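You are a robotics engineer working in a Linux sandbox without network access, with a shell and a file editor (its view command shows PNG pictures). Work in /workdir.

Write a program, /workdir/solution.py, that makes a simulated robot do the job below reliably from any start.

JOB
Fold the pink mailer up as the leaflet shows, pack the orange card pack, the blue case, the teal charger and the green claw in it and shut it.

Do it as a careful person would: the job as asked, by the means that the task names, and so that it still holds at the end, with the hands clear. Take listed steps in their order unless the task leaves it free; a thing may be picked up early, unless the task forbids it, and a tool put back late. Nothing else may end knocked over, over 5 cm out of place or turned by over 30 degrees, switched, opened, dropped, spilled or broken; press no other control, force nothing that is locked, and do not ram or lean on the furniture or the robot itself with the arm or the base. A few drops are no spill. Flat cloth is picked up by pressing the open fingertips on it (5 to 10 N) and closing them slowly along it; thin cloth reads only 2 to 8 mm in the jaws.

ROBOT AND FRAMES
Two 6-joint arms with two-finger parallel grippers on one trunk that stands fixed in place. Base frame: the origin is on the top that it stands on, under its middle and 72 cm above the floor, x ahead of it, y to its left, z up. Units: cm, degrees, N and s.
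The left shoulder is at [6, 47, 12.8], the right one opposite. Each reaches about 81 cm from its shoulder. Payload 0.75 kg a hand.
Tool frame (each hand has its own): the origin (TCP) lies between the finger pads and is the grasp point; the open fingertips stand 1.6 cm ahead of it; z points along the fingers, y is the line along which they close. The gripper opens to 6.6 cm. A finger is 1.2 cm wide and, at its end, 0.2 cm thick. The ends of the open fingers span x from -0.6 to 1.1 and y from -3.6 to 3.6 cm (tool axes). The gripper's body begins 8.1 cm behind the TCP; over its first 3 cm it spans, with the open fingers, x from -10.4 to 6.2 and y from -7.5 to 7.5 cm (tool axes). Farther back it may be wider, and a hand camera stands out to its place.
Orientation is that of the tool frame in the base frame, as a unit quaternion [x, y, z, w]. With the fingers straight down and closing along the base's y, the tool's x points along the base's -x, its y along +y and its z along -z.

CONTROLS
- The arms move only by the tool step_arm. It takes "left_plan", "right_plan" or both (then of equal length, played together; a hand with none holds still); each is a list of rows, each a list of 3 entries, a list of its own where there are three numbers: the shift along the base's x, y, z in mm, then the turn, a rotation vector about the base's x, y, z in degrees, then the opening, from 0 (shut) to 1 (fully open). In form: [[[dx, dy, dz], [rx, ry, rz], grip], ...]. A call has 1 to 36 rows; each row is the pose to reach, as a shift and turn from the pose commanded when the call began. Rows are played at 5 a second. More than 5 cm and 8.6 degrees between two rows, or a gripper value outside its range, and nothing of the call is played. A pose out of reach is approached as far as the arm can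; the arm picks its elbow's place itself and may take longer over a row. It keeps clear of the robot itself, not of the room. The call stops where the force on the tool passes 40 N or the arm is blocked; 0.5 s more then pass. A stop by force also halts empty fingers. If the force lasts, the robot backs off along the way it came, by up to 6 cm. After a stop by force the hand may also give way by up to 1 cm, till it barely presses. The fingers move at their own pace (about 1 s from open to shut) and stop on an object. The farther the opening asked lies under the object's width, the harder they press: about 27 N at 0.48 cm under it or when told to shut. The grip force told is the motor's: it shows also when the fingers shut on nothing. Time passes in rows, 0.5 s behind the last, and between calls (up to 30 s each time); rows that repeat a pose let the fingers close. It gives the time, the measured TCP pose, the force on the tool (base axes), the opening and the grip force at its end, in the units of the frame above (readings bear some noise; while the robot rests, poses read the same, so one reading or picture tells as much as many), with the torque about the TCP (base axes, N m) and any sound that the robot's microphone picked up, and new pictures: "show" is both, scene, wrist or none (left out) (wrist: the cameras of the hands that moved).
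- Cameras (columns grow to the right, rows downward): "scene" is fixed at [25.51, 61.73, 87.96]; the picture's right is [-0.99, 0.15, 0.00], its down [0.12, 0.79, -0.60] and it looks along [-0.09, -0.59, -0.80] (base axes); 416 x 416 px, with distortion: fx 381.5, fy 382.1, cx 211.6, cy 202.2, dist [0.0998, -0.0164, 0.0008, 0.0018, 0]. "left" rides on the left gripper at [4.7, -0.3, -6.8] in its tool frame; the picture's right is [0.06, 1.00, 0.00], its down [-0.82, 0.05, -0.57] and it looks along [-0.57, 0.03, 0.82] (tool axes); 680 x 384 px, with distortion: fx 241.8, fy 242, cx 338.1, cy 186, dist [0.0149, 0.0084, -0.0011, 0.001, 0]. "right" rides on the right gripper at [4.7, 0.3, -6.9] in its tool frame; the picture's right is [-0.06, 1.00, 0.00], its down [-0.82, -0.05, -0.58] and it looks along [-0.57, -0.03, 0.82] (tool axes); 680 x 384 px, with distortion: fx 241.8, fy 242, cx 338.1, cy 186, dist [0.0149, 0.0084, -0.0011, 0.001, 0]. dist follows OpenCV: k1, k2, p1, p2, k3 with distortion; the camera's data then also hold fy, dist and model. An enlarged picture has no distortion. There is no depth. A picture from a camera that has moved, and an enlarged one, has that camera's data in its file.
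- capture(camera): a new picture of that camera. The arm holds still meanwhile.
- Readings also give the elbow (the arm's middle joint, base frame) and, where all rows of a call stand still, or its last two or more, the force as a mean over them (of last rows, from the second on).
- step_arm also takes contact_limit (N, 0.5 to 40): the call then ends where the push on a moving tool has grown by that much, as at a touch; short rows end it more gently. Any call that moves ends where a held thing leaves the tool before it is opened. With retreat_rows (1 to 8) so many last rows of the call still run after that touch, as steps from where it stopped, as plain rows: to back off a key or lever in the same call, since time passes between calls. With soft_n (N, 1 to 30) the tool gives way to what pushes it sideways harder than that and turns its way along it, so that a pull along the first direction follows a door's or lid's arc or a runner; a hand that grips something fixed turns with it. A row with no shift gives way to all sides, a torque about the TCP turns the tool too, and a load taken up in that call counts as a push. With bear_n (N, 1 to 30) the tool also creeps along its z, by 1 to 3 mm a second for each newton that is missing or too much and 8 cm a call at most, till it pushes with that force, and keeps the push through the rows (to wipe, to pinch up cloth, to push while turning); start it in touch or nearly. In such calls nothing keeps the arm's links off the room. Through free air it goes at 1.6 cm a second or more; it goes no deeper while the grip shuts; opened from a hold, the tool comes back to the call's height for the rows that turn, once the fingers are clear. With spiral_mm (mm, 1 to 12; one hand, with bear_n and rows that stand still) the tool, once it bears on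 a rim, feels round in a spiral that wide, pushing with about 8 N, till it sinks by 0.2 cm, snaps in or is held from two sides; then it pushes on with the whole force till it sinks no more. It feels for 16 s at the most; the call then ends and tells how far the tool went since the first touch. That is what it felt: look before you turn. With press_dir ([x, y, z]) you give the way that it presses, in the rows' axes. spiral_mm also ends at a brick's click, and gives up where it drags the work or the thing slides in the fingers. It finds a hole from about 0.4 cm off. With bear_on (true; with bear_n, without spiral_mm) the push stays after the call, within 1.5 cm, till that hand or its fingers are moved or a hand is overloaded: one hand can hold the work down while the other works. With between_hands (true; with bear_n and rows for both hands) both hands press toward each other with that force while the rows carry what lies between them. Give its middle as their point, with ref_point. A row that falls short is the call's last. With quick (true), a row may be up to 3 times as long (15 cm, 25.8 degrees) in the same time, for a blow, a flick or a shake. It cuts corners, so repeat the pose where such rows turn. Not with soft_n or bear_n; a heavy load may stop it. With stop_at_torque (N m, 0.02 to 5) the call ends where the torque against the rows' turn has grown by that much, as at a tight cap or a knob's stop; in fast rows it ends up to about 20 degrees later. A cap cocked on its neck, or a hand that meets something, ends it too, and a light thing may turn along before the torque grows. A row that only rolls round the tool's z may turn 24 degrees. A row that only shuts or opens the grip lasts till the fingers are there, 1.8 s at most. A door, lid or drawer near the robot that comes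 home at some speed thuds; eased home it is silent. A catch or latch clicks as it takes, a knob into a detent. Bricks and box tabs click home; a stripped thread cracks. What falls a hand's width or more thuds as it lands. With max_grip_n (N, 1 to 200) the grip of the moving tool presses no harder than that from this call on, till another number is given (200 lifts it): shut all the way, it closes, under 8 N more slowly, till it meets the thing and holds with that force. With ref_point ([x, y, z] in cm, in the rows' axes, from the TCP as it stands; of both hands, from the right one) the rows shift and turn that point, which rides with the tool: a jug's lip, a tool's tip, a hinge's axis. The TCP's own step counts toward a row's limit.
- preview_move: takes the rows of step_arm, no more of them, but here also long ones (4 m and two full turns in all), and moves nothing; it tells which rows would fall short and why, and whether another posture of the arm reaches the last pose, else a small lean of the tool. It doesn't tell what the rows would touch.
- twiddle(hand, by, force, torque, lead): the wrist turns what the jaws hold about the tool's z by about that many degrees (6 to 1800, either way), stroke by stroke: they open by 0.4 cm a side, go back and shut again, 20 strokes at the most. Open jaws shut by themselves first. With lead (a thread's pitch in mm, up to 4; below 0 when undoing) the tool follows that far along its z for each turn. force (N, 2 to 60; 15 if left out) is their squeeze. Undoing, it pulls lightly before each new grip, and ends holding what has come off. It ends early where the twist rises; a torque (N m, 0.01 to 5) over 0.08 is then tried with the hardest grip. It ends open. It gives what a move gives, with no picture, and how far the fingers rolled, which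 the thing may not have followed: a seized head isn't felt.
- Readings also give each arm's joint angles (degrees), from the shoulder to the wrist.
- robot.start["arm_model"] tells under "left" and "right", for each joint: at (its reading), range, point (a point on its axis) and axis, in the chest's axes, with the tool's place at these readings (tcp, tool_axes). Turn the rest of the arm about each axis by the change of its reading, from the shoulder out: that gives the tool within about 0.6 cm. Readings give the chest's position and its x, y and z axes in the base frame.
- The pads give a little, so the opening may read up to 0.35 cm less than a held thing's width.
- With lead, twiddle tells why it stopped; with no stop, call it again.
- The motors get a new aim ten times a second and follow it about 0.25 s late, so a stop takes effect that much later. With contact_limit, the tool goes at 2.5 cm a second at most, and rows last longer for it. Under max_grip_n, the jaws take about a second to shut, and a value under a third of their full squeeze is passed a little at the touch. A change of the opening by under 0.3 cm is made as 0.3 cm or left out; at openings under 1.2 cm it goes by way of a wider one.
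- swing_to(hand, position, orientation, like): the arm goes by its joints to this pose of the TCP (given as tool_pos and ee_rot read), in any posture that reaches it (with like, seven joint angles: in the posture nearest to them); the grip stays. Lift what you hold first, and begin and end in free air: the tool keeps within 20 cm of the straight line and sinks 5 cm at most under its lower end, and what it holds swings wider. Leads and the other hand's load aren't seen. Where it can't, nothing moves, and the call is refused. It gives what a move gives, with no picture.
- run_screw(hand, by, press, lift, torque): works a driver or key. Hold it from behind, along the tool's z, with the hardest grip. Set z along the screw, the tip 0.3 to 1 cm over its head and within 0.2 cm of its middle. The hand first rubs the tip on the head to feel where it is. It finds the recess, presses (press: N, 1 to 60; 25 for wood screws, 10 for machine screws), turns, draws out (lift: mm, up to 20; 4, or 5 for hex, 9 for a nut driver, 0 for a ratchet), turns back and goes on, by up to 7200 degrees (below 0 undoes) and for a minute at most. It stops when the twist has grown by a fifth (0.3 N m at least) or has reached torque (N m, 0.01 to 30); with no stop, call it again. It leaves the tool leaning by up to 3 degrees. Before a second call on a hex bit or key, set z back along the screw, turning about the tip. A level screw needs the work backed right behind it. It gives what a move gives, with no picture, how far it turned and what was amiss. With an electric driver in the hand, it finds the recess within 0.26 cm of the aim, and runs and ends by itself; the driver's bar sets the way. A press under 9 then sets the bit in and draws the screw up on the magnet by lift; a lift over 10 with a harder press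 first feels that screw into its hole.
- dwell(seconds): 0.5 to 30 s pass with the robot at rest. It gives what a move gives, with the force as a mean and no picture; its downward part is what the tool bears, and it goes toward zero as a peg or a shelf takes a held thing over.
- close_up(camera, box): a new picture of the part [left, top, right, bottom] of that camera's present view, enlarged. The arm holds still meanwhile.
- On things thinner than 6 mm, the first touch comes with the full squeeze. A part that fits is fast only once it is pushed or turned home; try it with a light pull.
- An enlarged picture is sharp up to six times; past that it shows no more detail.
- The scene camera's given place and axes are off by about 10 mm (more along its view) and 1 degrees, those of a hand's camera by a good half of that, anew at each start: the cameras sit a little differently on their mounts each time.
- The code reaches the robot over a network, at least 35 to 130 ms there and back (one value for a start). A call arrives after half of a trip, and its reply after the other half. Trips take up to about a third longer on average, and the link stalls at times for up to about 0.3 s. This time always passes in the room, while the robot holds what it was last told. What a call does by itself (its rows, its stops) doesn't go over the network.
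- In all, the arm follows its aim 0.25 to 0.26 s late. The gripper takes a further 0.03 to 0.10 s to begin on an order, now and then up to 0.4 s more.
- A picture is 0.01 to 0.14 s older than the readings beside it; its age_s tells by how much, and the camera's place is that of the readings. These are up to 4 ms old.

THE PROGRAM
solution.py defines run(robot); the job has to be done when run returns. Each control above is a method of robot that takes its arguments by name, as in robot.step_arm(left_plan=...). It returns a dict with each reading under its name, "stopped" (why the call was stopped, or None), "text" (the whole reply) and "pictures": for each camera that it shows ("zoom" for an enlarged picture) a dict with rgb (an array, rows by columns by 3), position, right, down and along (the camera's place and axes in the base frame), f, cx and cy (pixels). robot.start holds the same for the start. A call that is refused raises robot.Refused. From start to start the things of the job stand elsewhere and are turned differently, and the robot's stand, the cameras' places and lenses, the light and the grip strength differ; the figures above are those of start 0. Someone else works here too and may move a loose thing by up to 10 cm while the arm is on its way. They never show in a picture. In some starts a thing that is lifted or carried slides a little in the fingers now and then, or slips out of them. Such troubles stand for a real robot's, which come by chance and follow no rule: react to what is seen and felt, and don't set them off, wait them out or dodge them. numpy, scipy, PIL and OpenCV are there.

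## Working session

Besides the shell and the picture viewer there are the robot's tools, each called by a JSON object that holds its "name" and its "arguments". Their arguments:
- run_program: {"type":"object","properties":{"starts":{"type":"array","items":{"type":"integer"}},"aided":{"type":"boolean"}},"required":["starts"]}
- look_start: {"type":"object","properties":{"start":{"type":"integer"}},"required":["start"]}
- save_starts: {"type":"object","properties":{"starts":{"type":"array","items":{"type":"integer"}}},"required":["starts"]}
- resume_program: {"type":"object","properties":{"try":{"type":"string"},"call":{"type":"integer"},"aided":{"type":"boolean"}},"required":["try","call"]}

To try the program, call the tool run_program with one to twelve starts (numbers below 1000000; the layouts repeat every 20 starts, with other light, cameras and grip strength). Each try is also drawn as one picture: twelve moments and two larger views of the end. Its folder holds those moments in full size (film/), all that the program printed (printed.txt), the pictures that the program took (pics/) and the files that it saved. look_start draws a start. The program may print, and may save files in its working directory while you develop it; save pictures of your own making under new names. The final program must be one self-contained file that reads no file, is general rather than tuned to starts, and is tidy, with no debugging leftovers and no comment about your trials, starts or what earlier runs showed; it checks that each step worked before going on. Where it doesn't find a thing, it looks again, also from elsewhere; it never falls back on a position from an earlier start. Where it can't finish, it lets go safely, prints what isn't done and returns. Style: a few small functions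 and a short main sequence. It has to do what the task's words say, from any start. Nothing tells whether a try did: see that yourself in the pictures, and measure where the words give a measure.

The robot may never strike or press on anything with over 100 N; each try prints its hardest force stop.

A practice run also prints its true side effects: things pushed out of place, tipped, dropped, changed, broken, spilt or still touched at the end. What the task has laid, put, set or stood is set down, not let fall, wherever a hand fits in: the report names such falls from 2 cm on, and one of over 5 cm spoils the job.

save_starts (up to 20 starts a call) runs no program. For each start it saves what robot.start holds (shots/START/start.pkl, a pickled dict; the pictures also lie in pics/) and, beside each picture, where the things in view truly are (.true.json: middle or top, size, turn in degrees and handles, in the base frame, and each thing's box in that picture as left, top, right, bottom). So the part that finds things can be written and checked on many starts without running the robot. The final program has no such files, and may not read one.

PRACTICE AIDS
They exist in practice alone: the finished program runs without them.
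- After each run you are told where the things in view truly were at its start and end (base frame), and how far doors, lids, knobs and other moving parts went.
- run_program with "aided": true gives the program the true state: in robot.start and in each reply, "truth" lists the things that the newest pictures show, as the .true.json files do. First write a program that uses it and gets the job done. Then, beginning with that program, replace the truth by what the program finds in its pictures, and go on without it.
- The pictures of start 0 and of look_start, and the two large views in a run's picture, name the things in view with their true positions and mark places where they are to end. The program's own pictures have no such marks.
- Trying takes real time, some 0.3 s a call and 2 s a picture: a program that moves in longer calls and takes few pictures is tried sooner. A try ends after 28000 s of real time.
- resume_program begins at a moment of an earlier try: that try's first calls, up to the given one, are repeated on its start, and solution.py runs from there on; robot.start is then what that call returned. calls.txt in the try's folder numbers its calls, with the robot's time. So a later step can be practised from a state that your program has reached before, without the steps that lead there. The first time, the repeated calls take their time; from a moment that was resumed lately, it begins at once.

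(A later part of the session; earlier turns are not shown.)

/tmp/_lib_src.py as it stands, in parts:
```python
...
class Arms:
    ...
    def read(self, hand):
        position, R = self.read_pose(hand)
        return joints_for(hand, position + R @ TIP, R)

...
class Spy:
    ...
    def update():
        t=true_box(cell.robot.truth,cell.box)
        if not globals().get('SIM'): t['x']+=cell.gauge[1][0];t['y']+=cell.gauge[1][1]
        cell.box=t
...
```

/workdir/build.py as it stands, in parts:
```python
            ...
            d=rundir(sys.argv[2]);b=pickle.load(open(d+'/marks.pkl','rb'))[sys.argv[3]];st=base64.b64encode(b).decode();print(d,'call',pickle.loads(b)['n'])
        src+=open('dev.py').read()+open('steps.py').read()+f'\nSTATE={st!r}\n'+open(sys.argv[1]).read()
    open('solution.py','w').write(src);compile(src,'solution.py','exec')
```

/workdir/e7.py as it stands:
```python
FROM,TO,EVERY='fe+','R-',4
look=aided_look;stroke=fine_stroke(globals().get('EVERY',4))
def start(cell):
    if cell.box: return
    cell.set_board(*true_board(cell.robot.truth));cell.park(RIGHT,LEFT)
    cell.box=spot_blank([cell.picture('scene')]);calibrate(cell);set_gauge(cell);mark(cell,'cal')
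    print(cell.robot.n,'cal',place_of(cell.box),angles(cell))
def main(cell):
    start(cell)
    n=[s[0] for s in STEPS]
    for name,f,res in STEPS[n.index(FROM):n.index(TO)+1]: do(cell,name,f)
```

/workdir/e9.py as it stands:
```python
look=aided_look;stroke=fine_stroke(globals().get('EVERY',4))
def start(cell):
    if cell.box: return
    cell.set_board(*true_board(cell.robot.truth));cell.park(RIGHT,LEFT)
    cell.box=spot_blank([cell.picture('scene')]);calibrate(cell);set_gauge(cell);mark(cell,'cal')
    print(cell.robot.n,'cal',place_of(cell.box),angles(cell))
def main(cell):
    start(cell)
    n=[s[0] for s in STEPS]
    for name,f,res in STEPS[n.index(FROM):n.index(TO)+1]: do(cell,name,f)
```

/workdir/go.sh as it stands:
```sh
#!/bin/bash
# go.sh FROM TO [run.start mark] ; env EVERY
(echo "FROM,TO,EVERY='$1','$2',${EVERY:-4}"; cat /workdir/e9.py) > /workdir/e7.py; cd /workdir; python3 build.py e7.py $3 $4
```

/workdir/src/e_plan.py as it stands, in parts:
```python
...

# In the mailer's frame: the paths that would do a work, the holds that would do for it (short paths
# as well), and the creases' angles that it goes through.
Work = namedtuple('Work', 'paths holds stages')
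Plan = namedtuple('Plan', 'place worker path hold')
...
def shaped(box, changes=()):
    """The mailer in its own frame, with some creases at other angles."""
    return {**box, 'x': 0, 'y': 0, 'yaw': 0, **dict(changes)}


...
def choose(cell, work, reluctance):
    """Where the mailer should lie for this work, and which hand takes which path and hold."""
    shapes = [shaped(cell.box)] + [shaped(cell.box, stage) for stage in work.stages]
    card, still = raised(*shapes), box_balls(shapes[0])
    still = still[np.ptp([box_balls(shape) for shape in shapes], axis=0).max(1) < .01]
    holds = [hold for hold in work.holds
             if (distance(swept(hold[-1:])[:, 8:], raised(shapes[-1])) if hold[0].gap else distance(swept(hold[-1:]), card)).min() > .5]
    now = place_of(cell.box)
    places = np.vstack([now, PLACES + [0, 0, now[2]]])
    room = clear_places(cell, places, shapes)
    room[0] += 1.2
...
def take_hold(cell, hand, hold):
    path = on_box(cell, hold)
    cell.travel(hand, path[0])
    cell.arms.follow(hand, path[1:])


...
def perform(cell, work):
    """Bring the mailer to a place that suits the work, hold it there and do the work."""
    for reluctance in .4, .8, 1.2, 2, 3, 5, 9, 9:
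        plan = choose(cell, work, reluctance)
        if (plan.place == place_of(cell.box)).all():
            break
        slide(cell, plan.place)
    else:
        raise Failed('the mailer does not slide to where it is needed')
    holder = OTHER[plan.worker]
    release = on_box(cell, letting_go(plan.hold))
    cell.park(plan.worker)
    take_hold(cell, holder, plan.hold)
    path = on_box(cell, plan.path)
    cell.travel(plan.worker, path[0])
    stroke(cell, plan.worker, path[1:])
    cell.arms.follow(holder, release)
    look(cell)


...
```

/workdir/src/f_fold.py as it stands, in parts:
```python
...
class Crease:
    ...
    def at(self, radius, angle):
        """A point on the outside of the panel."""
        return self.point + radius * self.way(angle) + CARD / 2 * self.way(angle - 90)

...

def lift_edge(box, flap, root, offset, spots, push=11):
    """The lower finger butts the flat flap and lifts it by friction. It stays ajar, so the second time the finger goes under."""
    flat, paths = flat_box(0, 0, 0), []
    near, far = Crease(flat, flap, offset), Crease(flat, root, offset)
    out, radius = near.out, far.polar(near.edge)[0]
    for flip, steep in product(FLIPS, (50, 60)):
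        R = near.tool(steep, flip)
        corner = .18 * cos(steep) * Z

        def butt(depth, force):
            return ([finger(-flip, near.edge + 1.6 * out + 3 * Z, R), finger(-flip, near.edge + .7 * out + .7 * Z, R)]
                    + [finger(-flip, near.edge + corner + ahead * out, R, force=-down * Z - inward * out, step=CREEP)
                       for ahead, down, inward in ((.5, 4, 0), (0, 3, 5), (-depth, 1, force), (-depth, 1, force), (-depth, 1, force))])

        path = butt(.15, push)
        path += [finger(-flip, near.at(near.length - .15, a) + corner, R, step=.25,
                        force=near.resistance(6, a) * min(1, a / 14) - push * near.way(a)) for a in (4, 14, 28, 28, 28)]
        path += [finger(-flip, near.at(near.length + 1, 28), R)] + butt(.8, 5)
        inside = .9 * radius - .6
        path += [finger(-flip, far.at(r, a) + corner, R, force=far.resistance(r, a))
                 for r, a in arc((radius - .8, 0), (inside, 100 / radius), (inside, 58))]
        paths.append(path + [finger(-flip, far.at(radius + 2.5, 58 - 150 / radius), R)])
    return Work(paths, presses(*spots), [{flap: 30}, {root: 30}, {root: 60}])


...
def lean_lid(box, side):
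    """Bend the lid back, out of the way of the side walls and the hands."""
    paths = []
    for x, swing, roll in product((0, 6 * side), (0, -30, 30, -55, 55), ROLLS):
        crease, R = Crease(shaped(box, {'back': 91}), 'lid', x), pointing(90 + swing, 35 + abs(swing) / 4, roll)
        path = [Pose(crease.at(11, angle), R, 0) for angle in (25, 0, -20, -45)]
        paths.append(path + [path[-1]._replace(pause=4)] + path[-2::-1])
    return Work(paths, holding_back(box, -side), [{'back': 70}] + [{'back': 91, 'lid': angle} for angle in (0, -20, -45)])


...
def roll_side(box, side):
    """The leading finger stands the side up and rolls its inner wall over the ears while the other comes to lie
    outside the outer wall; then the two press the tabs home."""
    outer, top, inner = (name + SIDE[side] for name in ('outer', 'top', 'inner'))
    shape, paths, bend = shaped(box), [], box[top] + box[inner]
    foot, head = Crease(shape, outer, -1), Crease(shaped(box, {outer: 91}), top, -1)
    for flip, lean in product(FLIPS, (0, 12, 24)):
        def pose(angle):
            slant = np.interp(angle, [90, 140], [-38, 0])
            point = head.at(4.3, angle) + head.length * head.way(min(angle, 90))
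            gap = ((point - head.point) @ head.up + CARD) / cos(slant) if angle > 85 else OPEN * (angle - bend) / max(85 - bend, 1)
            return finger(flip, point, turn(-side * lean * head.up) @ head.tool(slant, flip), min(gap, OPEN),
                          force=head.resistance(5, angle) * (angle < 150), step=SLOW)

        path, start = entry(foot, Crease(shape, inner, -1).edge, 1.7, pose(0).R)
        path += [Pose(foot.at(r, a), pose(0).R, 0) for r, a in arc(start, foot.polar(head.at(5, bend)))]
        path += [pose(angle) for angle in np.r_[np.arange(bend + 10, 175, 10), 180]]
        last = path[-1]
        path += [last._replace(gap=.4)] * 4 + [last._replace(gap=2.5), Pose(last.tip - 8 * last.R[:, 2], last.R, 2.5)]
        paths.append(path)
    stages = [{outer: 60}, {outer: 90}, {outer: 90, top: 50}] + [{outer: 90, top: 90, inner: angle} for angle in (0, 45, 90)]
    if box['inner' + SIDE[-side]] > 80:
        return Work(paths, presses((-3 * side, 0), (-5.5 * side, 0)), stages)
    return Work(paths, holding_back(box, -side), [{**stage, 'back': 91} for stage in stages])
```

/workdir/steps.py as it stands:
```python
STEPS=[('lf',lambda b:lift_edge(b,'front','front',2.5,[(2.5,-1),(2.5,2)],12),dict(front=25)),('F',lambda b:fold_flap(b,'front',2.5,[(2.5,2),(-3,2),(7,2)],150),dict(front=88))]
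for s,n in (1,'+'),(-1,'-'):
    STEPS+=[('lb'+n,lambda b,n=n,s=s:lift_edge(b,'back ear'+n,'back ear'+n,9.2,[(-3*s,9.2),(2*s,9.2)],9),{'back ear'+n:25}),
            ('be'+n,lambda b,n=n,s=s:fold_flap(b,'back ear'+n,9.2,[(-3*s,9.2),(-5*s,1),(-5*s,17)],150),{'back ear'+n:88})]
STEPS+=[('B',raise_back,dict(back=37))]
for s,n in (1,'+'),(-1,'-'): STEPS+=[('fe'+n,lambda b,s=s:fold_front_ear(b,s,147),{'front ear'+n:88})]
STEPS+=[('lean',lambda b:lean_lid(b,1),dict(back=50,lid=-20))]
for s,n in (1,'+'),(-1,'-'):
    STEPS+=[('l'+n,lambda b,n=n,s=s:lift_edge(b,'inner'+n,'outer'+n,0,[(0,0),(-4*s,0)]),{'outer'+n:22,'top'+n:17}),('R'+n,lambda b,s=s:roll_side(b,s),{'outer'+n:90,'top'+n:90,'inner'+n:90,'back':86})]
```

{"name": "resume_program", "arguments": {"try": "029_start10", "call": 243, "aided": true}}

```text
start 10: the program ran to its end; ended at 692 s after 87 calls; force stops 1, the hardest at 46 N; side effects: odds mailer left back ear is still touched; odds mailer flap is still touched; picture: runs/030_start10/film.png
truly, at the start (base frame, cm): pink mailer middle [20.0, -2.3, 0.2], turned 107.0 degrees; orange card pack middle [7.5, 32.5, 1.6], turned 94.0 degrees; pink mailer inside top [19.6, -2.4, 0.3], turned 107.0 degrees; blue case middle [16.1, 32.9, 1.6], turned 84.0 degrees; teal charger middle [30.9, 32.7, 1.7], turned 170.0 degrees; green claw middle [23.5, 32.0, 2.4], turned 98.0 degrees; small work board middle [19.0, 32.5, 0.3], turned 90.0 degrees; pink mailer left inner wall middle [26.0, -22.3, 0.2], turned to 0.0 degrees (shut 90.0, open 0.0); pink mailer left wall top middle [25.0, -19.0, 0.2], turned to 0.0 degrees (shut 90.0, open 0.0); pink mailer right inner wall middle [13.9, 17.7, 0.2], turned to 0.0 degrees (shut 90.0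, open 0.0); pink mailer left outer wall middle [24.0, -15.7, 0.2], turned to 0.0 degrees (shut 90.0, open 0.0); pink mailer right front ear middle [25.3, 13.4, 0.2], turned to -0.0 degrees (shut 90.0, open 0.0); pink mailer left front ear middle [33.1, -12.4, 0.2], turned to -0.0 degrees (shut 90.0, open 0.0); pink mailer right wall top middle [14.9, 14.4, 0.2], turned to 0.0 degrees (shut 90.0, open 0.0); pink mailer left back ear middle [14.6, -18.0, 0.2], turned to 0.0 degrees (shut 90.0, open 0.0); pink mailer right outer wall middle [15.9, 11.1, 0.2], turned to 0.0 degrees (shut 90.0, open 0.0)
truly, at the end (base frame, cm): pink mailer middle [17.1, -3.2, 0.3], turned -90.0 degrees; orange card pack middle [7.5, 32.5, 1.6], turned 94.0 degrees; pink mailer inside top [17.5, -3.2, 0.5], turned -90.0 degrees; blue case middle [16.1, 32.9, 1.6], turned 84.0 degrees; teal charger middle [30.9, 32.7, 1.7], turned 170.0 degrees; green claw middle [23.5, 32.0, 2.4], turned 98.0 degrees; pink mailer left back ear middle [20.7, 6.9, 3.1], turned to 99.0 degrees (shut 90.0, open 0.0); pink mailer left front ear middle [13.3, 7.5, 3.3], turned to 87.5 degrees (shut 90.0, open 0.0); pink mailer left outer wall middle [17.0, 10.8, 0.2], turned to 1.1 degrees (shut 90.0, open 0.0); pink mailer right lid wing middle [23.7, -15.0, 13.5], turned to -0.9 degrees (shut 90.0, open 0.0); pink mailer left wall top middle [17.0, 14.3, 0.2], turned to -0.1 degrees (shut 90.0, open 0.0); pink mailer left lid wing middle [23.5, 9.1, 13.1], turned to -0.9 degrees (shut 90.0, open 0.0); pink mailer back wall middle [23.7, -3.1, 3.5], turned to 90.9 degrees (shut 90.0, open 0.0); pink mailer tuck flap middle [23.4, -2.8, 22.4], turned to 1.5 degrees (shut 90.0, open 0.0); pink mailer left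 inner wall middle [17.0, 17.7, 0.2], turned to 0.1 degrees (shut 90.0, open 0.0); pink mailer lid middle [23.6, -2.9, 13.1], turned to -0.3 degrees (shut 90.0, open 0.0)
truly, parts that move: pink mailer left inner wall turns from 90 (shut) to 0 (open) degrees: 0 at the start, 0 to 0.2 on the way, 0.1 at the end; pink mailer left wall top turns from 90 (shut) to 0 (open) degrees: 0 at the start, -0.2 to 0 on the way, -0.1 at the end; pink mailer right inner wall turns from 90 (shut) to 0 (open) degrees: 0 at the start, 0 to 0.2 on the way, 0.1 at the end; pink mailer left outer wall turns from 90 (shut) to 0 (open) degrees: 0 at the start, 0 to 1.2 on the way, 1.1 at the end; pink mailer right front ear turns from 90 (shut) to 0 (open) degrees: -0 at the start, -41.9 to 151.6 on the way, 89.6 at the end; pink mailer left front ear turns from 90 (shut) to 0 (open) degrees: -0 at the start, -41.9 to 149.2 on the way, 87.5 at the end; pink mailer right wall top turns from 90 (shut) to 0 (open) degrees: 0 at the start, -0.2 to 0 on the way, -0.1 at the end; pink mailer left back ear turns from 90 (shut) to 0 (open) degrees: 0 at the start, 0 to 151.9 on the way, 99 at the end
279 fe+ > front:88 back:34 front ear+:90 back ear+:89 front ear-:-18 back ear-:90 x:26 y:-4 yaw:316
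315 fe- > front:89 back:33 front ear+:90 back ear+:89 front ear-:88 back ear-:90 x:30 y:-12 yaw:279
play:340 < swing:616 < travel:619 < perform:915 < do:1189 Failed('stopped in row 17 (right hand): the force on the tool passed its limit at 46 N (the readings are from after the stop); the commanded pose is now the measured one')
```

```bash
cd /workdir; python3 sh.py 30 lrta 243 330 | cut -c1-230 | awk 'NR%1==0' | tail -70
```

```text
246   |l -4.7 -7.4 8.6 e -0.1 0.1 0.2 F 2 -10 -0 g4.0|r 17.3 48.1 23.5 e -0.1 -0.0 0.1 F -7 3 2 g6.6 fr86 ba35 fe+-18 be+89 fe--18 be-90 M25.8 3.8 207
247   |l -2.7 -7.0 3.8 e 0.1 -0.1 -0.0 F 2 -5 6 g0.2|r 17.5 48.1 23.5 e -0.0 -0.1 0.1 F -6 2 2 g6.6 fr88 ba35 fe+-18 be+89 fe--18 be-90 M25.9 3.9 207
248   |l 3.0 6.8 3.8 e 0.2 0.0 0.0 F 12 -7 3 g0.2|r -34.2 26.7 23.6 e 0.1 0.0 0.1 F -3 -3 1 g6.6 fr89 ba34 fe+-18 be+89 fe--18 be-90 M26.0 -4.0 136
249   |l -4.9 -7.0 9.6 e 0.1 -0.1 0.2 F 1 0 -7 g4.0|r 34.2 -26.7 23.6 e -0.1 -0.0 0.1 F 3 4 1 g6.6 fr88 ba34 fe+-18 be+89 fe--18 be-90 M26.0 -4.0 316
251   |l -11.3 4.9 22.1 e 0.0 -0.1 -0.0 F 11 -6 3 g6.6|r 34.2 -26.7 23.6 e -0.1 -0.0 0.1 F 3 3 1 g6.6 fr88 ba34 fe--18 be-90 M26.0 -4.0 316
252   |l -11.4 5.0 22.1 e -0.1 -0.1 -0.0 F 10 -6 2 g6.6|r 3.8 -11.2 22.2 e 0.1 0.3 0.0 F 3 -9 -5 g6.6 fr88 ba34 fe+-18 fe--18 be-90 M26.0 -4.0 316
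255   |l -11.4 5.1 22.1 e -0.1 -0.0 -0.0 F 8 -5 1 g6.6|r 34.3 -26.7 23.3 e 0.0 -0.1 -0.1 F 7 8 5 g6.6 fr88 ba34 fe--18 be-90 M26.0 -4.0 316
256   |l -7.4 -7.3 8.5 e 0.1 -0.1 0.0 F -9 9 0 g4.0|r 34.3 -27.0 23.2 e 0.0 -0.3 -0.2 F 7 5 2 g6.6 fr88 ba34 fe+-18 be+89 fe--18 be-90 M26.0 -4.0 316
257   |l -5.8 -6.7 3.5 e 0.1 0.2 -0.3 F 11 -8 18 g0.2|r 34.2 -27.2 23.3 e -0.0 -0.3 -0.2 F 5 3 1 g6.6 fr90 ba34 fe+-18 be+89 fe--18 be-90 M26.2 -3.9 316
258   |l -5.8 -6.7 3.5 e 0.1 0.2 -0.3 F 5 -3 14 g0.2|r 16.4 -13.9 3.0 e 0.1 -0.0 0.0 F 2 2 6 g0.0 fr90 fe+-18 fe--18 be-90 M26.2 -3.9 316
259 fe+ r  |l -5.8 -6.7 3.5 e 0.0 0.2 -0.3 F 4 -2 16 g0.2|r 14.9 -7.7 3.1 e 0.0 0.0 0.1 F -4 -12 1 g0.0 fr90 fe+3 be+89 fe--18 be-90 M26.2 -3.9 316
260 fe+ r  |l -5.8 -6.7 3.5 e 0.0 0.2 -0.3 F 4 -2 15 g0.2|r 13.5 -3.5 3.2 e 0.0 -0.0 0.0 F -1 -13 -0 g0.0 fr90 fe+56 be+89 fe--18 be-90 M26.2 -3.9 316
261 fe+ r  |l -5.8 -6.7 3.5 e 0.0 0.2 -0.3 F 4 -2 16 g0.2|r 9.0 -2.2 3.3 e -0.1 0.0 0.1 F 1 15 -2 g0.0 fr90 ba34 fe+110 be+89 fe--18 M26.2 -3.9 316
262 fe+ r  |l -5.8 -6.8 3.5 e 0.0 0.2 -0.3 F 4 -3 16 g0.2|r 7.2 -3.3 3.1 e 0.0 0.0 -0.1 F 0 19 -3 g0.0 fr90 ba34 fe+134 be+89 fe--18 M26.2 -3.8 316
263 fe+ r  |l -5.8 -6.8 3.5 e 0.0 0.2 -0.3 F 4 -2 15 g0.2|r 6.3 -4.1 3.1 e -0.1 -0.1 -0.0 F 0 15 -3 g0.0 fr90 ba34 fe+151 be+89 fe--18 be-90 M26.2 -3.8 316
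264 fe+ r  |l -5.8 -6.8 3.5 e 0.0 0.2 -0.3 F 3 -3 16 g0.2|r 6.3 -4.1 3.1 e -0.2 -0.1 -0.0 F 0 10 -4 g0.0 fr90 ba34 fe+152 be+89 fe--18 be-90 M26.2 -3.8 316
265 fe+ r  |l -5.7 -6.7 3.5 e -0.0 0.2 -0.3 F 4 -2 16 g0.2|r 6.3 -4.1 3.1 e -0.2 -0.1 -0.0 F -0 11 -5 g0.0 fr90 ba34 fe+152 be+89 fe--18 be-90 M26.1 -3.8 316
266 fe+ r  |l -5.7 -6.7 3.5 e -0.0 0.2 -0.3 F 4 -3 16 g0.2|r 6.4 -4.1 3.2 e -0.2 -0.1 0.0 F -0 11 -4 g0.0 fr90 ba34 fe+152 be+89 fe--18 be-90 M26.1 -3.8 316
267 fe+ r  |l -5.7 -6.7 3.5 e -0.0 0.2 -0.3 F 4 -2 16 g0.2|r 6.3 -4.1 3.2 e -0.2 -0.1 0.0 F -1 10 -4 g0.0 fr90 ba34 fe+152 be+89 fe--18 be-90 M26.1 -3.8 316
268 fe+ r  |l -5.7 -6.7 3.5 e -0.0 0.2 -0.3 F 3 -2 16 g0.2|r 6.4 -4.1 3.2 e -0.2 -0.1 0.0 F -0 10 -4 g0.0 fr90 ba34 fe+152 be+89 fe--18 be-90 M26.1 -3.8 316
269 fe+ r  |l -5.7 -6.7 3.5 e -0.0 0.2 -0.3 F 4 -2 16 g0.2|r 6.4 -4.1 3.2 e -0.2 -0.1 0.0 F -1 9 -4 g0.0 fr90 ba34 fe+152 be+89 fe--18 be-90 M26.1 -3.8 316
270 fe+ r  |l -5.7 -6.7 3.5 e -0.0 0.2 -0.3 F 4 -3 16 g0.2|r 6.4 -4.1 3.2 e -0.1 -0.1 0.0 F -0 9 -4 g0.0 fr90 ba34 fe+152 be+89 fe--18 be-90 M26.1 -3.8 316
271 fe+ r  |l -5.7 -6.7 3.5 e -0.0 0.2 -0.3 F 5 -2 16 g0.2|r 6.4 -4.1 3.2 e -0.1 -0.1 0.1 F -1 9 -5 g0.0 fr90 ba34 fe+152 be+89 fe--18 be-90 M26.1 -3.8 316
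272 fe+ r  |l -5.7 -6.7 3.5 e -0.0 0.2 -0.3 F 3 -3 16 g0.2|r 8.7 -2.4 3.3 e 0.1 -0.0 0.1 F 0 -16 0 g0.0 fr90 ba34 fe+115 be+89 fe--18 M26.1 -3.8 316
273 fe+ r  |l -5.8 -6.7 3.5 e -0.0 0.2 -0.3 F 4 -1 16 g0.2|r 16.1 -1.6 3.2 e 0.0 0.1 0.0 F 4 16 -2 g0.0 fr90 fe+90 be+89 fe--18 be-90 M26.1 -3.8 316
274   |l -7.8 -7.1 9.5 e -0.0 -0.2 0.1 F 0 0 -6 g4.0|r 16.1 -1.7 3.2 e 0.0 0.1 0.1 F 2 14 -4 g0.0 fr88 fe+90 be+89 fe--18 be-90 M26.1 -3.8 316
276   |l -7.8 -7.2 9.6 e -0.0 -0.3 0.2 F 3 -2 -5 g4.0|r 3.8 -11.3 22.1 e 0.0 0.2 -0.0 F -4 11 5 g6.6 fr88 ba34 fe+90 be+89 fe--18 be-90 M26.1 -3.8 316
277   |l -11.3 4.9 22.2 e 0.1 -0.2 -0.0 F 11 -5 2 g6.6|r 3.7 -11.4 22.1 e -0.0 0.0 -0.1 F -3 9 1 g6.6 fr88 ba34 fe+90 fe--18 be-90 M26.1 -3.8 316
280   |l -31.0 40.7 23.5 e -0.1 -0.1 0.0 F 7 7 4 g6.6|r 3.7 -11.5 22.1 e -0.0 -0.0 -0.1 F -3 7 1 g6.6 fr88 ba34 fe+90 be+89 fe--18 be-90 M26.1 -3.8 316
281   |l -31.2 40.6 23.4 e -0.2 -0.2 -0.0 F 6 5 3 g6.6|r 34.5 -26.8 23.5 e 0.1 0.1 0.1 F 8 8 5 g6.6 fe+90 be-90 M26.1 -3.8 316
282   |l -31.2 40.6 23.4 e -0.3 -0.1 -0.0 F 5 4 2 g6.6|r -3.2 -6.8 8.8 e 0.1 0.1 0.0 F 6 -12 -2 g4.0 fr88 ba34 fe+90 be+89 fe--18 be-90 M26.1 -3.8 316
283   |l -31.3 40.7 23.4 e -0.3 -0.1 -0.0 F 4 3 1 g6.6|r -3.3 -6.7 3.7 e 0.0 -0.2 -0.1 F 2 -7 6 g0.2 fr91 ba34 fe+90 be+89 fe--18 be-90 M26.1 -3.9 316
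284   |l -57.5 10.8 23.4 e -0.2 -0.3 -0.0 F 1 6 1 g6.6|r -3.2 -6.9 3.7 e -0.4 -0.3 -0.1 F -12 5 12 g0.2 fr92 ba33 fe+90 be+89 fe--18 be-90 M30.1 -11.4 279
285   |l -57.7 10.8 23.4 e -0.2 -0.3 -0.0 F 1 4 -0 g6.6|r -2.9 -6.6 9.7 e -0.0 -0.0 -0.1 F 0 -1 -9 g4.0 fr88 ba33 fe+90 be+89 fe--18 be-90 M30.2 -11.5 279
287   |l -57.6 10.7 23.4 e -0.2 -0.4 -0.0 F 1 4 1 g6.6|r 8.7 -8.3 22.2 e -0.0 0.1 -0.0 F -7 6 6 g6.6 fr88 ba33 fe+90 be+89 fe--18 M30.2 -11.5 279
288   |l -11.9 -3.2 22.0 e 0.2 -0.2 -0.1 F -14 -3 -4 g6.6|r 8.7 -8.3 22.1 e 0.0 0.1 -0.1 F -7 6 1 g6.6 fr88 fe+90 be+89 fe--18 be-90 M30.2 -11.5 279
291   |l -57.3 11.1 23.6 e 0.2 0.0 0.1 F 3 9 3 g6.6|r 8.8 -8.3 22.1 e 0.1 0.1 -0.1 F -6 5 1 g6.6 fr88 ba33 fe+90 be+89 fe--18 M30.2 -11.5 279
292   |l -57.3 11.0 23.6 e 0.1 -0.1 0.1 F 2 6 2 g6.6|r 6.9 -7.0 8.5 e -0.1 0.1 0.0 F 0 2 6 g4.0 fr88 ba33 fe+90 be+89 fe--18 be-90 M30.2 -11.5 279
293   |l -57.5 10.9 23.6 e 0.1 -0.2 0.1 F 2 5 2 g6.6|r 5.2 -7.0 3.7 e 0.1 -0.2 -0.1 F -5 2 16 g0.2 fr90 ba33 fe+90 be+89 fe--18 be-90 M30.2 -11.6 279
294   |l -16.9 -13.8 3.0 e 0.0 0.0 0.0 F 1 -0 5 g0.0|r 5.3 -7.0 3.7 e 0.1 -0.2 -0.1 F -7 3 18 g0.2 fr90 fe+90 be+89 fe--18 M30.2 -11.6 279
295 fe- l  |l -15.5 -7.6 3.2 e 0.0 0.1 0.1 F 12 -1 -3 g0.0|r 5.3 -7.0 3.7 e 0.1 -0.1 -0.1 F -6 2 19 g0.2 fr90 fe+90 be+89 fe-5 be-90 M30.2 -11.6 279
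296 fe- l  |l -13.9 -3.4 3.4 e 0.2 -0.0 0.2 F -11 -6 1 g0.0|r 5.3 -7.0 3.7 e 0.1 -0.1 -0.1 F -5 3 17 g0.2 fr90 fe+90 be+89 fe-57 be-90 M30.2 -11.6 279
297 fe- l  |l -9.9 -2.2 3.3 e 0.1 -0.0 0.1 F -14 -6 0 g0.0|r 5.2 -7.0 3.7 e 0.1 -0.2 -0.1 F -5 3 18 g0.2 fr90 fe+90 be+89 fe-108 be-90 M30.2 -11.7 279
298 fe- l  |l -7.8 -3.1 3.3 e 0.1 0.0 0.1 F -15 -4 -0 g0.0|r 5.2 -7.0 3.7 e 0.1 -0.2 -0.1 F -6 3 19 g0.2 fr90 ba33 fe+90 fe-136 be-90 M30.2 -11.7 279
299 fe- l  |l -7.0 -4.0 3.2 e 0.1 -0.1 0.1 F -7 -1 3 g0.0|r 5.2 -7.0 3.7 e 0.1 -0.2 -0.1 F -5 2 18 g0.2 fr90 ba33 fe+90 be+89 fe-149 be-90 M30.2 -11.7 279
300 fe- l  |l -7.0 -4.0 3.2 e 0.2 -0.1 0.1 F -11 -4 0 g0.0|r 5.2 -7.0 3.7 e 0.1 -0.2 -0.1 F -5 2 19 g0.2 fr90 ba33 fe+90 be+89 fe-149 be-90 M30.2 -11.7 279
301 fe- l  |l -7.0 -4.0 3.2 e 0.2 -0.1 0.1 F -3 0 2 g0.0|r 5.2 -7.0 3.7 e 0.1 -0.2 -0.1 F -3 2 18 g0.2 fr90 ba33 fe+90 be+89 fe-149 be-90 M30.2 -11.7 279
302 fe- l  |l -7.0 -4.0 3.2 e 0.2 -0.1 0.1 F -3 -0 2 g0.0|r 5.2 -7.0 3.7 e 0.1 -0.2 -0.1 F -4 2 19 g0.2 fr90 ba33 fe+90 be+89 fe-149 be-90 M30.2 -11.7 279
303 fe- l  |l -7.0 -4.0 3.2 e 0.2 -0.1 0.1 F -2 -1 3 g0.0|r 5.2 -7.0 3.7 e 0.1 -0.2 -0.1 F -5 2 19 g0.2 fr90 ba33 fe+90 be+89 fe-149 be-90 M30.2 -11.7 279
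304 fe- l  |l -7.0 -4.0 3.2 e 0.2 -0.1 0.1 F -3 -1 2 g0.0|r 5.2 -7.0 3.7 e 0.1 -0.2 -0.1 F -4 1 19 g0.2 fr90 ba33 fe+90 be+89 fe-149 be-90 M30.2 -11.7 279
305 fe- l  |l -7.0 -4.0 3.2 e 0.2 -0.1 0.1 F -3 -1 2 g0.0|r 5.2 -7.0 3.7 e 0.1 -0.2 -0.1 F -6 3 17 g0.2 fr90 ba33 fe+90 be+89 fe-149 be-90 M30.2 -11.7 279
306 fe- l  |l -7.0 -3.8 3.2 e 0.1 -0.1 0.0 F -2 -1 3 g0.0|r 5.2 -6.9 3.7 e 0.1 -0.2 -0.1 F -5 3 20 g0.2 fr90 ba33 fe+90 be+89 fe-149 be-90 M30.1 -11.7 279
307 fe- l  |l -7.0 -3.8 3.2 e 0.1 -0.1 0.0 F -3 -1 2 g0.0|r 5.2 -6.9 3.7 e 0.1 -0.2 -0.1 F -6 3 20 g0.2 fr90 ba33 fe+90 be+89 fe-149 be-90 M30.1 -11.7 279
308 fe- l  |l -9.1 -2.2 3.2 e 0.1 0.0 0.0 F 15 7 -2 g0.0|r 5.2 -6.9 3.7 e 0.1 -0.2 -0.1 F -6 2 20 g0.2 fr90 ba33 fe+90 fe-116 be-90 M30.1 -11.7 279
309 fe- l  |l -16.6 -1.5 3.1 e 0.1 0.0 -0.1 F 11 6 -3 g0.0|r 5.2 -6.9 3.7 e 0.1 -0.2 -0.1 F -5 3 20 g0.2 fr90 fe+90 be+89 fe-88 be-90 M30.1 -11.7 279
310   |l -16.7 -1.6 3.1 e 0.0 -0.0 -0.1 F 9 4 -4 g0.0|r 7.2 -6.6 9.3 e 0.1 0.1 -0.1 F -2 1 -9 g4.0 fr89 fe+90 be+89 fe-88 be-90 M30.1 -11.7 279
312   |l -12.0 -2.9 22.1 e 0.1 0.1 -0.0 F -15 -3 -7 g6.6|r 7.2 -6.5 9.5 e 0.0 0.2 0.0 F -2 2 -7 g4.0 fr89 ba33 fe+90 be+89 fe-88 be-90 M30.1 -11.7 279
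313   |l -11.9 -2.9 22.3 e 0.2 0.1 0.1 F -9 -2 -4 g6.6|r 8.7 -8.4 22.2 e -0.0 0.0 0.1 F -1 2 -8 g6.6 fr89 fe+90 be+89 fe-88 be-90 M30.1 -11.7 279
316   |l -57.4 11.3 23.5 e 0.3 0.1 0.0 F 2 10 4 g6.6|r 8.6 -8.4 22.4 e -0.0 0.1 0.3 F -1 3 -4 g6.6 fr89 ba33 fe+90 be+89 fe-88 M30.1 -11.7 279
317   |l -57.5 11.2 23.4 e 0.2 -0.0 -0.0 F 2 8 4 g6.6|r 35.0 -3.5 23.9 e -0.2 -0.0 0.5 F -1 -9 -8 g6.6 fr89 ba33 fe+90 be+89 M30.1 -11.7 279
318   |l -57.5 11.1 23.4 e 0.1 -0.1 -0.0 F 2 7 2 g6.6|r -3.1 -6.7 8.8 e 0.1 0.3 0.0 F 11 -7 -1 g4.0 fr89 ba33 fe+90 be+89 fe-88 be-90 M30.1 -11.7 279
319   |l -57.4 12.0 23.4 e 0.1 -0.1 -0.0 F 2 5 0 g6.6|r -3.3 -6.8 3.8 e 0.1 -0.1 -0.0 F 3 -3 9 g0.2 fr91 ba33 fe+90 be+89 fe-88 be-90 M30.2 -11.8 280
320   |l -48.7 21.4 23.4 e 0.1 -0.1 -0.0 F 1 5 1 g6.6|r -3.5 -6.7 3.8 e 0.2 0.2 0.0 F 14 -2 4 g0.2 fr91 ba33 fe+90 be+89 fe-88 be-90 M18.5 -4.6 279
321   |l -49.0 20.6 23.4 e 0.1 -0.2 -0.0 F 2 4 1 g6.6|r -3.5 -6.8 9.8 e -0.1 -0.0 -0.0 F 1 -1 -8 g4.0 fr89 ba33 fe+90 be+89 fe-88 be-90 M18.4 -4.5 278
323   |l -49.0 20.6 23.4 e 0.1 -0.2 -0.0 F 2 4 0 g6.6|r 10.8 -5.1 22.3 e -0.0 0.0 0.1 F -10 3 5 g6.6 fr89 ba33 fe+90 be+89 fe-88 M18.4 -4.5 278
324   |l -12.2 -1.2 22.0 e 0.1 0.1 -0.2 F -9 -1 -4 g6.6|r 11.0 -5.1 22.2 e 0.1 0.0 0.1 F -8 4 4 g6.6 fr89 fe+90 be+89 fe-88 be-90 M18.4 -4.5 278
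327   |l -12.0 -1.3 22.1 e 0.3 0.0 -0.1 F -8 -0 -3 g6.6|r 44.1 7.6 23.4 e 0.1 -0.1 -0.0 F -0 1 -7 g6.6 fr89 ba33 fe+90 fe-88 be-90 M18.4 -4.5 278
328   |l -10.7 10.7 8.4 e 0.0 0.1 0.0 F -12 -10 -2 g4.0|r 44.2 7.6 23.6 e 0.2 -0.1 0.2 F -0 3 -5 g6.6 ba33 be+89 fe-88 be-90 M18.4 -4.5 278
329   |l -10.8 2.5 3.2 e 0.1 -0.4 0.0 F 3 -2 17 g0.2|r 44.1 6.7 23.8 e 0.2 -0.1 0.3 F 0 4 -3 g6.6 fr89 ba92 fe-88 be-88 M18.6 -4.7 279
330  stopped in row 17 (right hand): the force on the tool passed its limit |l -10.1 2.6 3.2 e -0.4 -0.1 -0.0 F -0 2 2 g0.2|r 10.2 8.6 18.9 e 3.4 4.8 2.5 F 1 0 -1 g0.0 ba91 fe-88 be-99 M17.1 -3.2 270 tilt1
```

View /workdir/runs/030_start10/film.png

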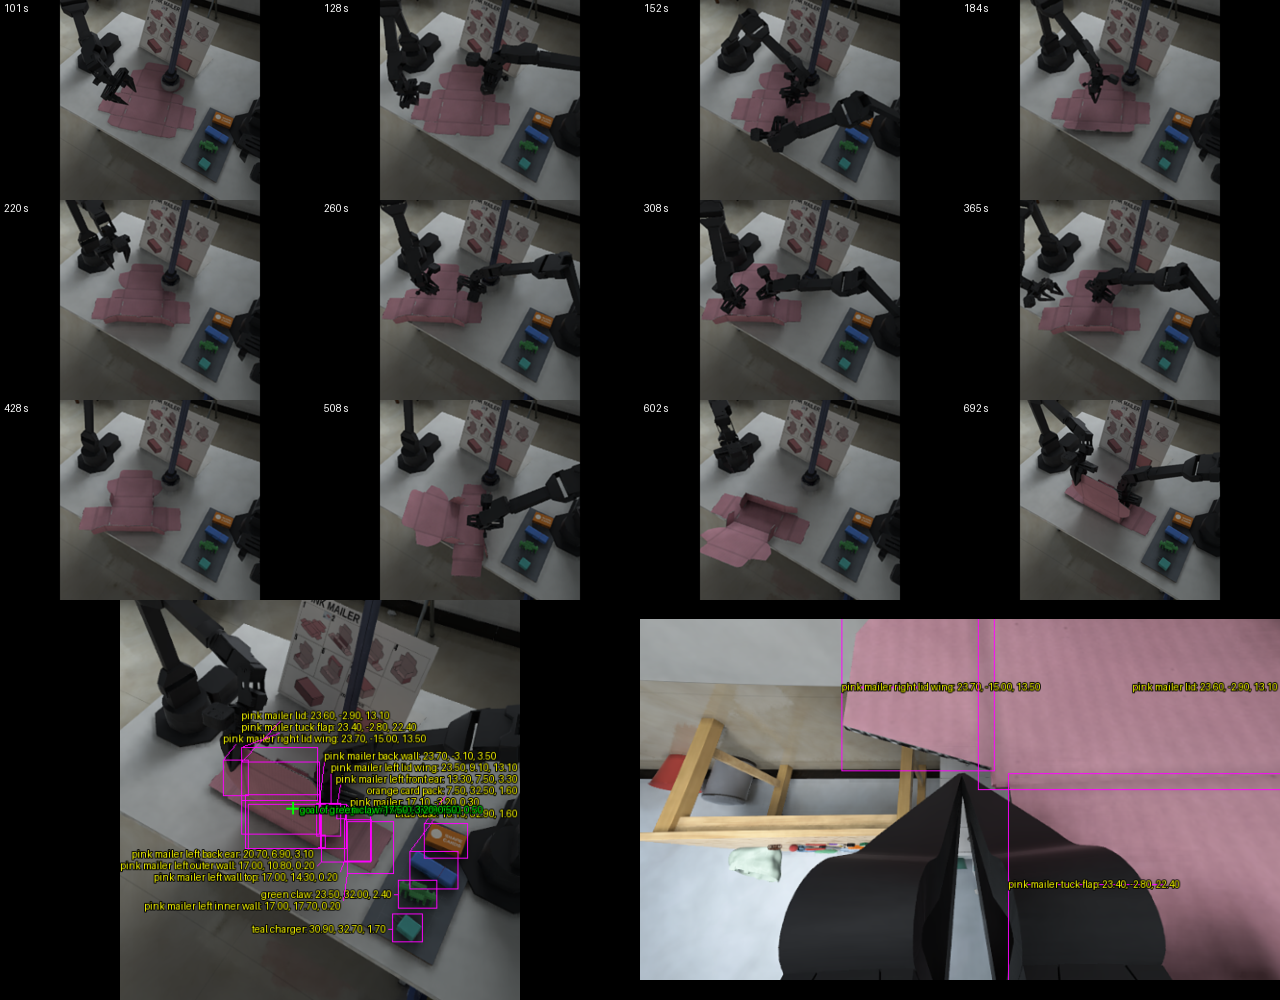

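```bash
cd /workdir; python3 - <<'E'
import re
p='src/e_plan.py';s=open(p).read()
s=s.replace("""# In the mailer's frame: the paths that would do a work, the holds that would do for it (short paths
# as well), and the creases' angles that it goes through.
Work = namedtuple('Work', 'paths holds stages')""","""# In the mailer's frame: the paths that would do a work, the holds that would do for it (short paths
# as well), the creases' angles that it goes through, and those that the hold brings about.
Work = namedtuple('Work', 'paths holds stages held', defaults=[{}])""")
s=s.replace("shapes = [shaped(cell.box)] + [shaped(cell.box, stage) for stage in work.stages]","shapes = [shaped(cell.box)] + [shaped(cell.box, work.held | stage) for stage in work.stages]")
s=s.replace("""    take_hold(cell, holder, plan.hold)
    path = on_box""","""    take_hold(cell, holder, plan.hold)
    cell.box.update(work.held)
    path = on_box""")
open(p,'w').write(s)
p='src/f_fold.py';s=open(p).read()
s=s.replace("""[{'back': 70}] + [{'back': 91, 'lid': angle} for angle in (0, -20, -45)])""","""[{'back': 70}] + [{'lid': angle} for angle in (0, -20, -45)], {'back': 91})""")
s=s.replace("""[{**stage, 'back': 91} for stage in stages])""","""stages, {'back': 91})""")
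s=s.replace("def lift_edge(box, flap, root, offset, spots, push=11):","def lift_edge(box, flap, root, offset, spots, push=11, ajar=28):")
s=s.replace("for a in (4, 14, 28, 28, 28)]","for a in (4, 14, 28, ajar, ajar, ajar)]").replace("near.at(near.length + 1, 28)","near.at(near.length + 1, ajar)")
open(p,'w').write(s)
p='steps.py';s=open(p).read()
s=s.replace("[(0,0),(-4*s,0)])","[(0,0),(-4*s,0)],11,42)")
open(p,'w').write(s)
E
EVERY=3 ./go.sh lean R- 30.10 fe-
```

```text
/workdir/runs/030_start10 call 315
```

{"name": "resume_program", "arguments": {"try": "030_start10", "call": 315, "aided": true}}

```text
start 10: the program ran to its end; ended at 780 s after 56 calls; force stops 1, the hardest at 41 N; side effects: odds mailer left back ear is still touched; odds mailer right inner is still touched; picture: runs/031_start10/film.png
truly, at the start (base frame, cm): pink mailer middle [20.0, -2.3, 0.2], turned 107.0 degrees; orange card pack middle [7.5, 32.5, 1.6], turned 94.0 degrees; pink mailer inside top [19.6, -2.4, 0.3], turned 107.0 degrees; blue case middle [16.1, 32.9, 1.6], turned 84.0 degrees; teal charger middle [30.9, 32.7, 1.7], turned 170.0 degrees; green claw middle [23.5, 32.0, 2.4], turned 98.0 degrees; small work board middle [19.0, 32.5, 0.3], turned 90.0 degrees; pink mailer left inner wall middle [26.0, -22.3, 0.2], turned to 0.0 degrees (shut 90.0, open 0.0); pink mailer left wall top middle [25.0, -19.0, 0.2], turned to 0.0 degrees (shut 90.0, open 0.0); pink mailer right inner wall middle [13.9, 17.7, 0.2], turned to 0.0 degrees (shut 90.0, open 0.0); pink mailer left outer wall middle [24.0, -15.7, 0.2], turned to 0.0 degrees (shut 90.0, open 0.0); pink mailer right front ear middle [25.3, 13.4, 0.2], turned to -0.0 degrees (shut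 90.0, open 0.0); pink mailer left front ear middle [33.1, -12.4, 0.2], turned to -0.0 degrees (shut 90.0, open 0.0); pink mailer right wall top middle [14.9, 14.4, 0.2], turned to 0.0 degrees (shut 90.0, open 0.0); pink mailer left back ear middle [14.6, -18.0, 0.2], turned to 0.0 degrees (shut 90.0, open 0.0); pink mailer right outer wall middle [15.9, 11.1, 0.2], turned to 0.0 degrees (shut 90.0, open 0.0)
truly, at the end (base frame, cm): pink mailer middle [23.2, -5.6, 0.2], turned -56.0 degrees; orange card pack middle [7.5, 32.5, 1.6], turned 94.0 degrees; pink mailer inside top [23.5, -5.4, 0.3], turned -56.0 degrees; blue case middle [16.1, 32.9, 1.6], turned 84.0 degrees; teal charger middle [30.9, 32.7, 1.7], turned 170.0 degrees; green claw middle [23.5, 32.0, 2.4], turned 98.0 degrees; pink mailer left back ear middle [20.3, 5.2, 3.1], turned to 89.3 degrees (shut 90.0, open 0.0); pink mailer right wall top middle [29.2, -14.8, 6.5], turned to 83.9 degrees (shut 90.0, open 0.0); pink mailer right inner wall middle [27.5, -12.2, 5.2], turned to 36.1 degrees (shut 90.0, open 0.0); pink mailer left front ear middle [14.2, 1.2, 3.3], turned to 87.7 degrees (shut 90.0, open 0.0); pink mailer left outer wall middle [15.4, 6.1, 0.2], turned to 0.4 degrees (shut 90.0, open 0.0); pink mailer right outer wall middle [29.3, -14.8, 3.3], turned to 85.2 degrees (shut 90.0, open 0.0); pink mailer right front ear middle [25.8, -16.4, 3.3], turned to 89.7 degrees (shut 90.0, open 0.0); pink mailer right back ear middle [32.0, -12.4, 3.1], turned to 89.4 degrees (shut 90.0, open 0.0); pink mailer left wall top middle [13.5, 9.0, 0.2], turned to -0.1 degrees (shut 90.0, open 0.0); pink mailer right lid wing middle [35.3, -12.0, 13.1], turned to -1.3 degrees (shut 90.0, open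 0.0)
truly, parts that move: pink mailer left inner wall turns from 90 (shut) to 0 (open) degrees: 0 at the start, 0 to 0.1 on the way, 0.1 at the end; pink mailer left wall top turns from 90 (shut) to 0 (open) degrees: 0 at the start, -0.1 to 0 on the way, -0.1 at the end; pink mailer right inner wall turns from 90 (shut) to 0 (open) degrees: 0 at the start, 0 to 36.6 on the way, 36.1 at the end; pink mailer left outer wall turns from 90 (shut) to 0 (open) degrees: 0 at the start, 0 to 0.9 on the way, 0.4 at the end; pink mailer right front ear turns from 90 (shut) to 0 (open) degrees: -0 at the start, -17.9 to 151.6 on the way, 89.7 at the end; pink mailer left front ear turns from 90 (shut) to 0 (open) degrees: -0 at the start, -17.9 to 149.2 on the way, 87.7 at the end; pink mailer right wall top turns from 90 (shut) to 0 (open) degrees: 0 at the start, -0.9 to 83.9 on the way, 83.9 at the end; pink mailer left back ear turns from 90 (shut) to 0 (open) degrees: 0 at the start, 0 to 89.7 on the way, 89.3 at the end
343 lean > front:88 back:44 front ear+:89 back ear+:89 front ear-:88 back ear-:73 x:23 y:-6 yaw:303
362 l+ > front:88 back:44 outer+:16 inner+:6 front ear+:89 back ear+:89 front ear-:88 back ear-:73 x:23 y:-6 yaw:303
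play:340 < move:356 < follow:372 < stroke:1183 < perform:917 Failed('stopped in row 8 (right hand): the force on the tool passed its limit at 41 N (the readings are from after the stop); the commanded pose is now the measured one')
```

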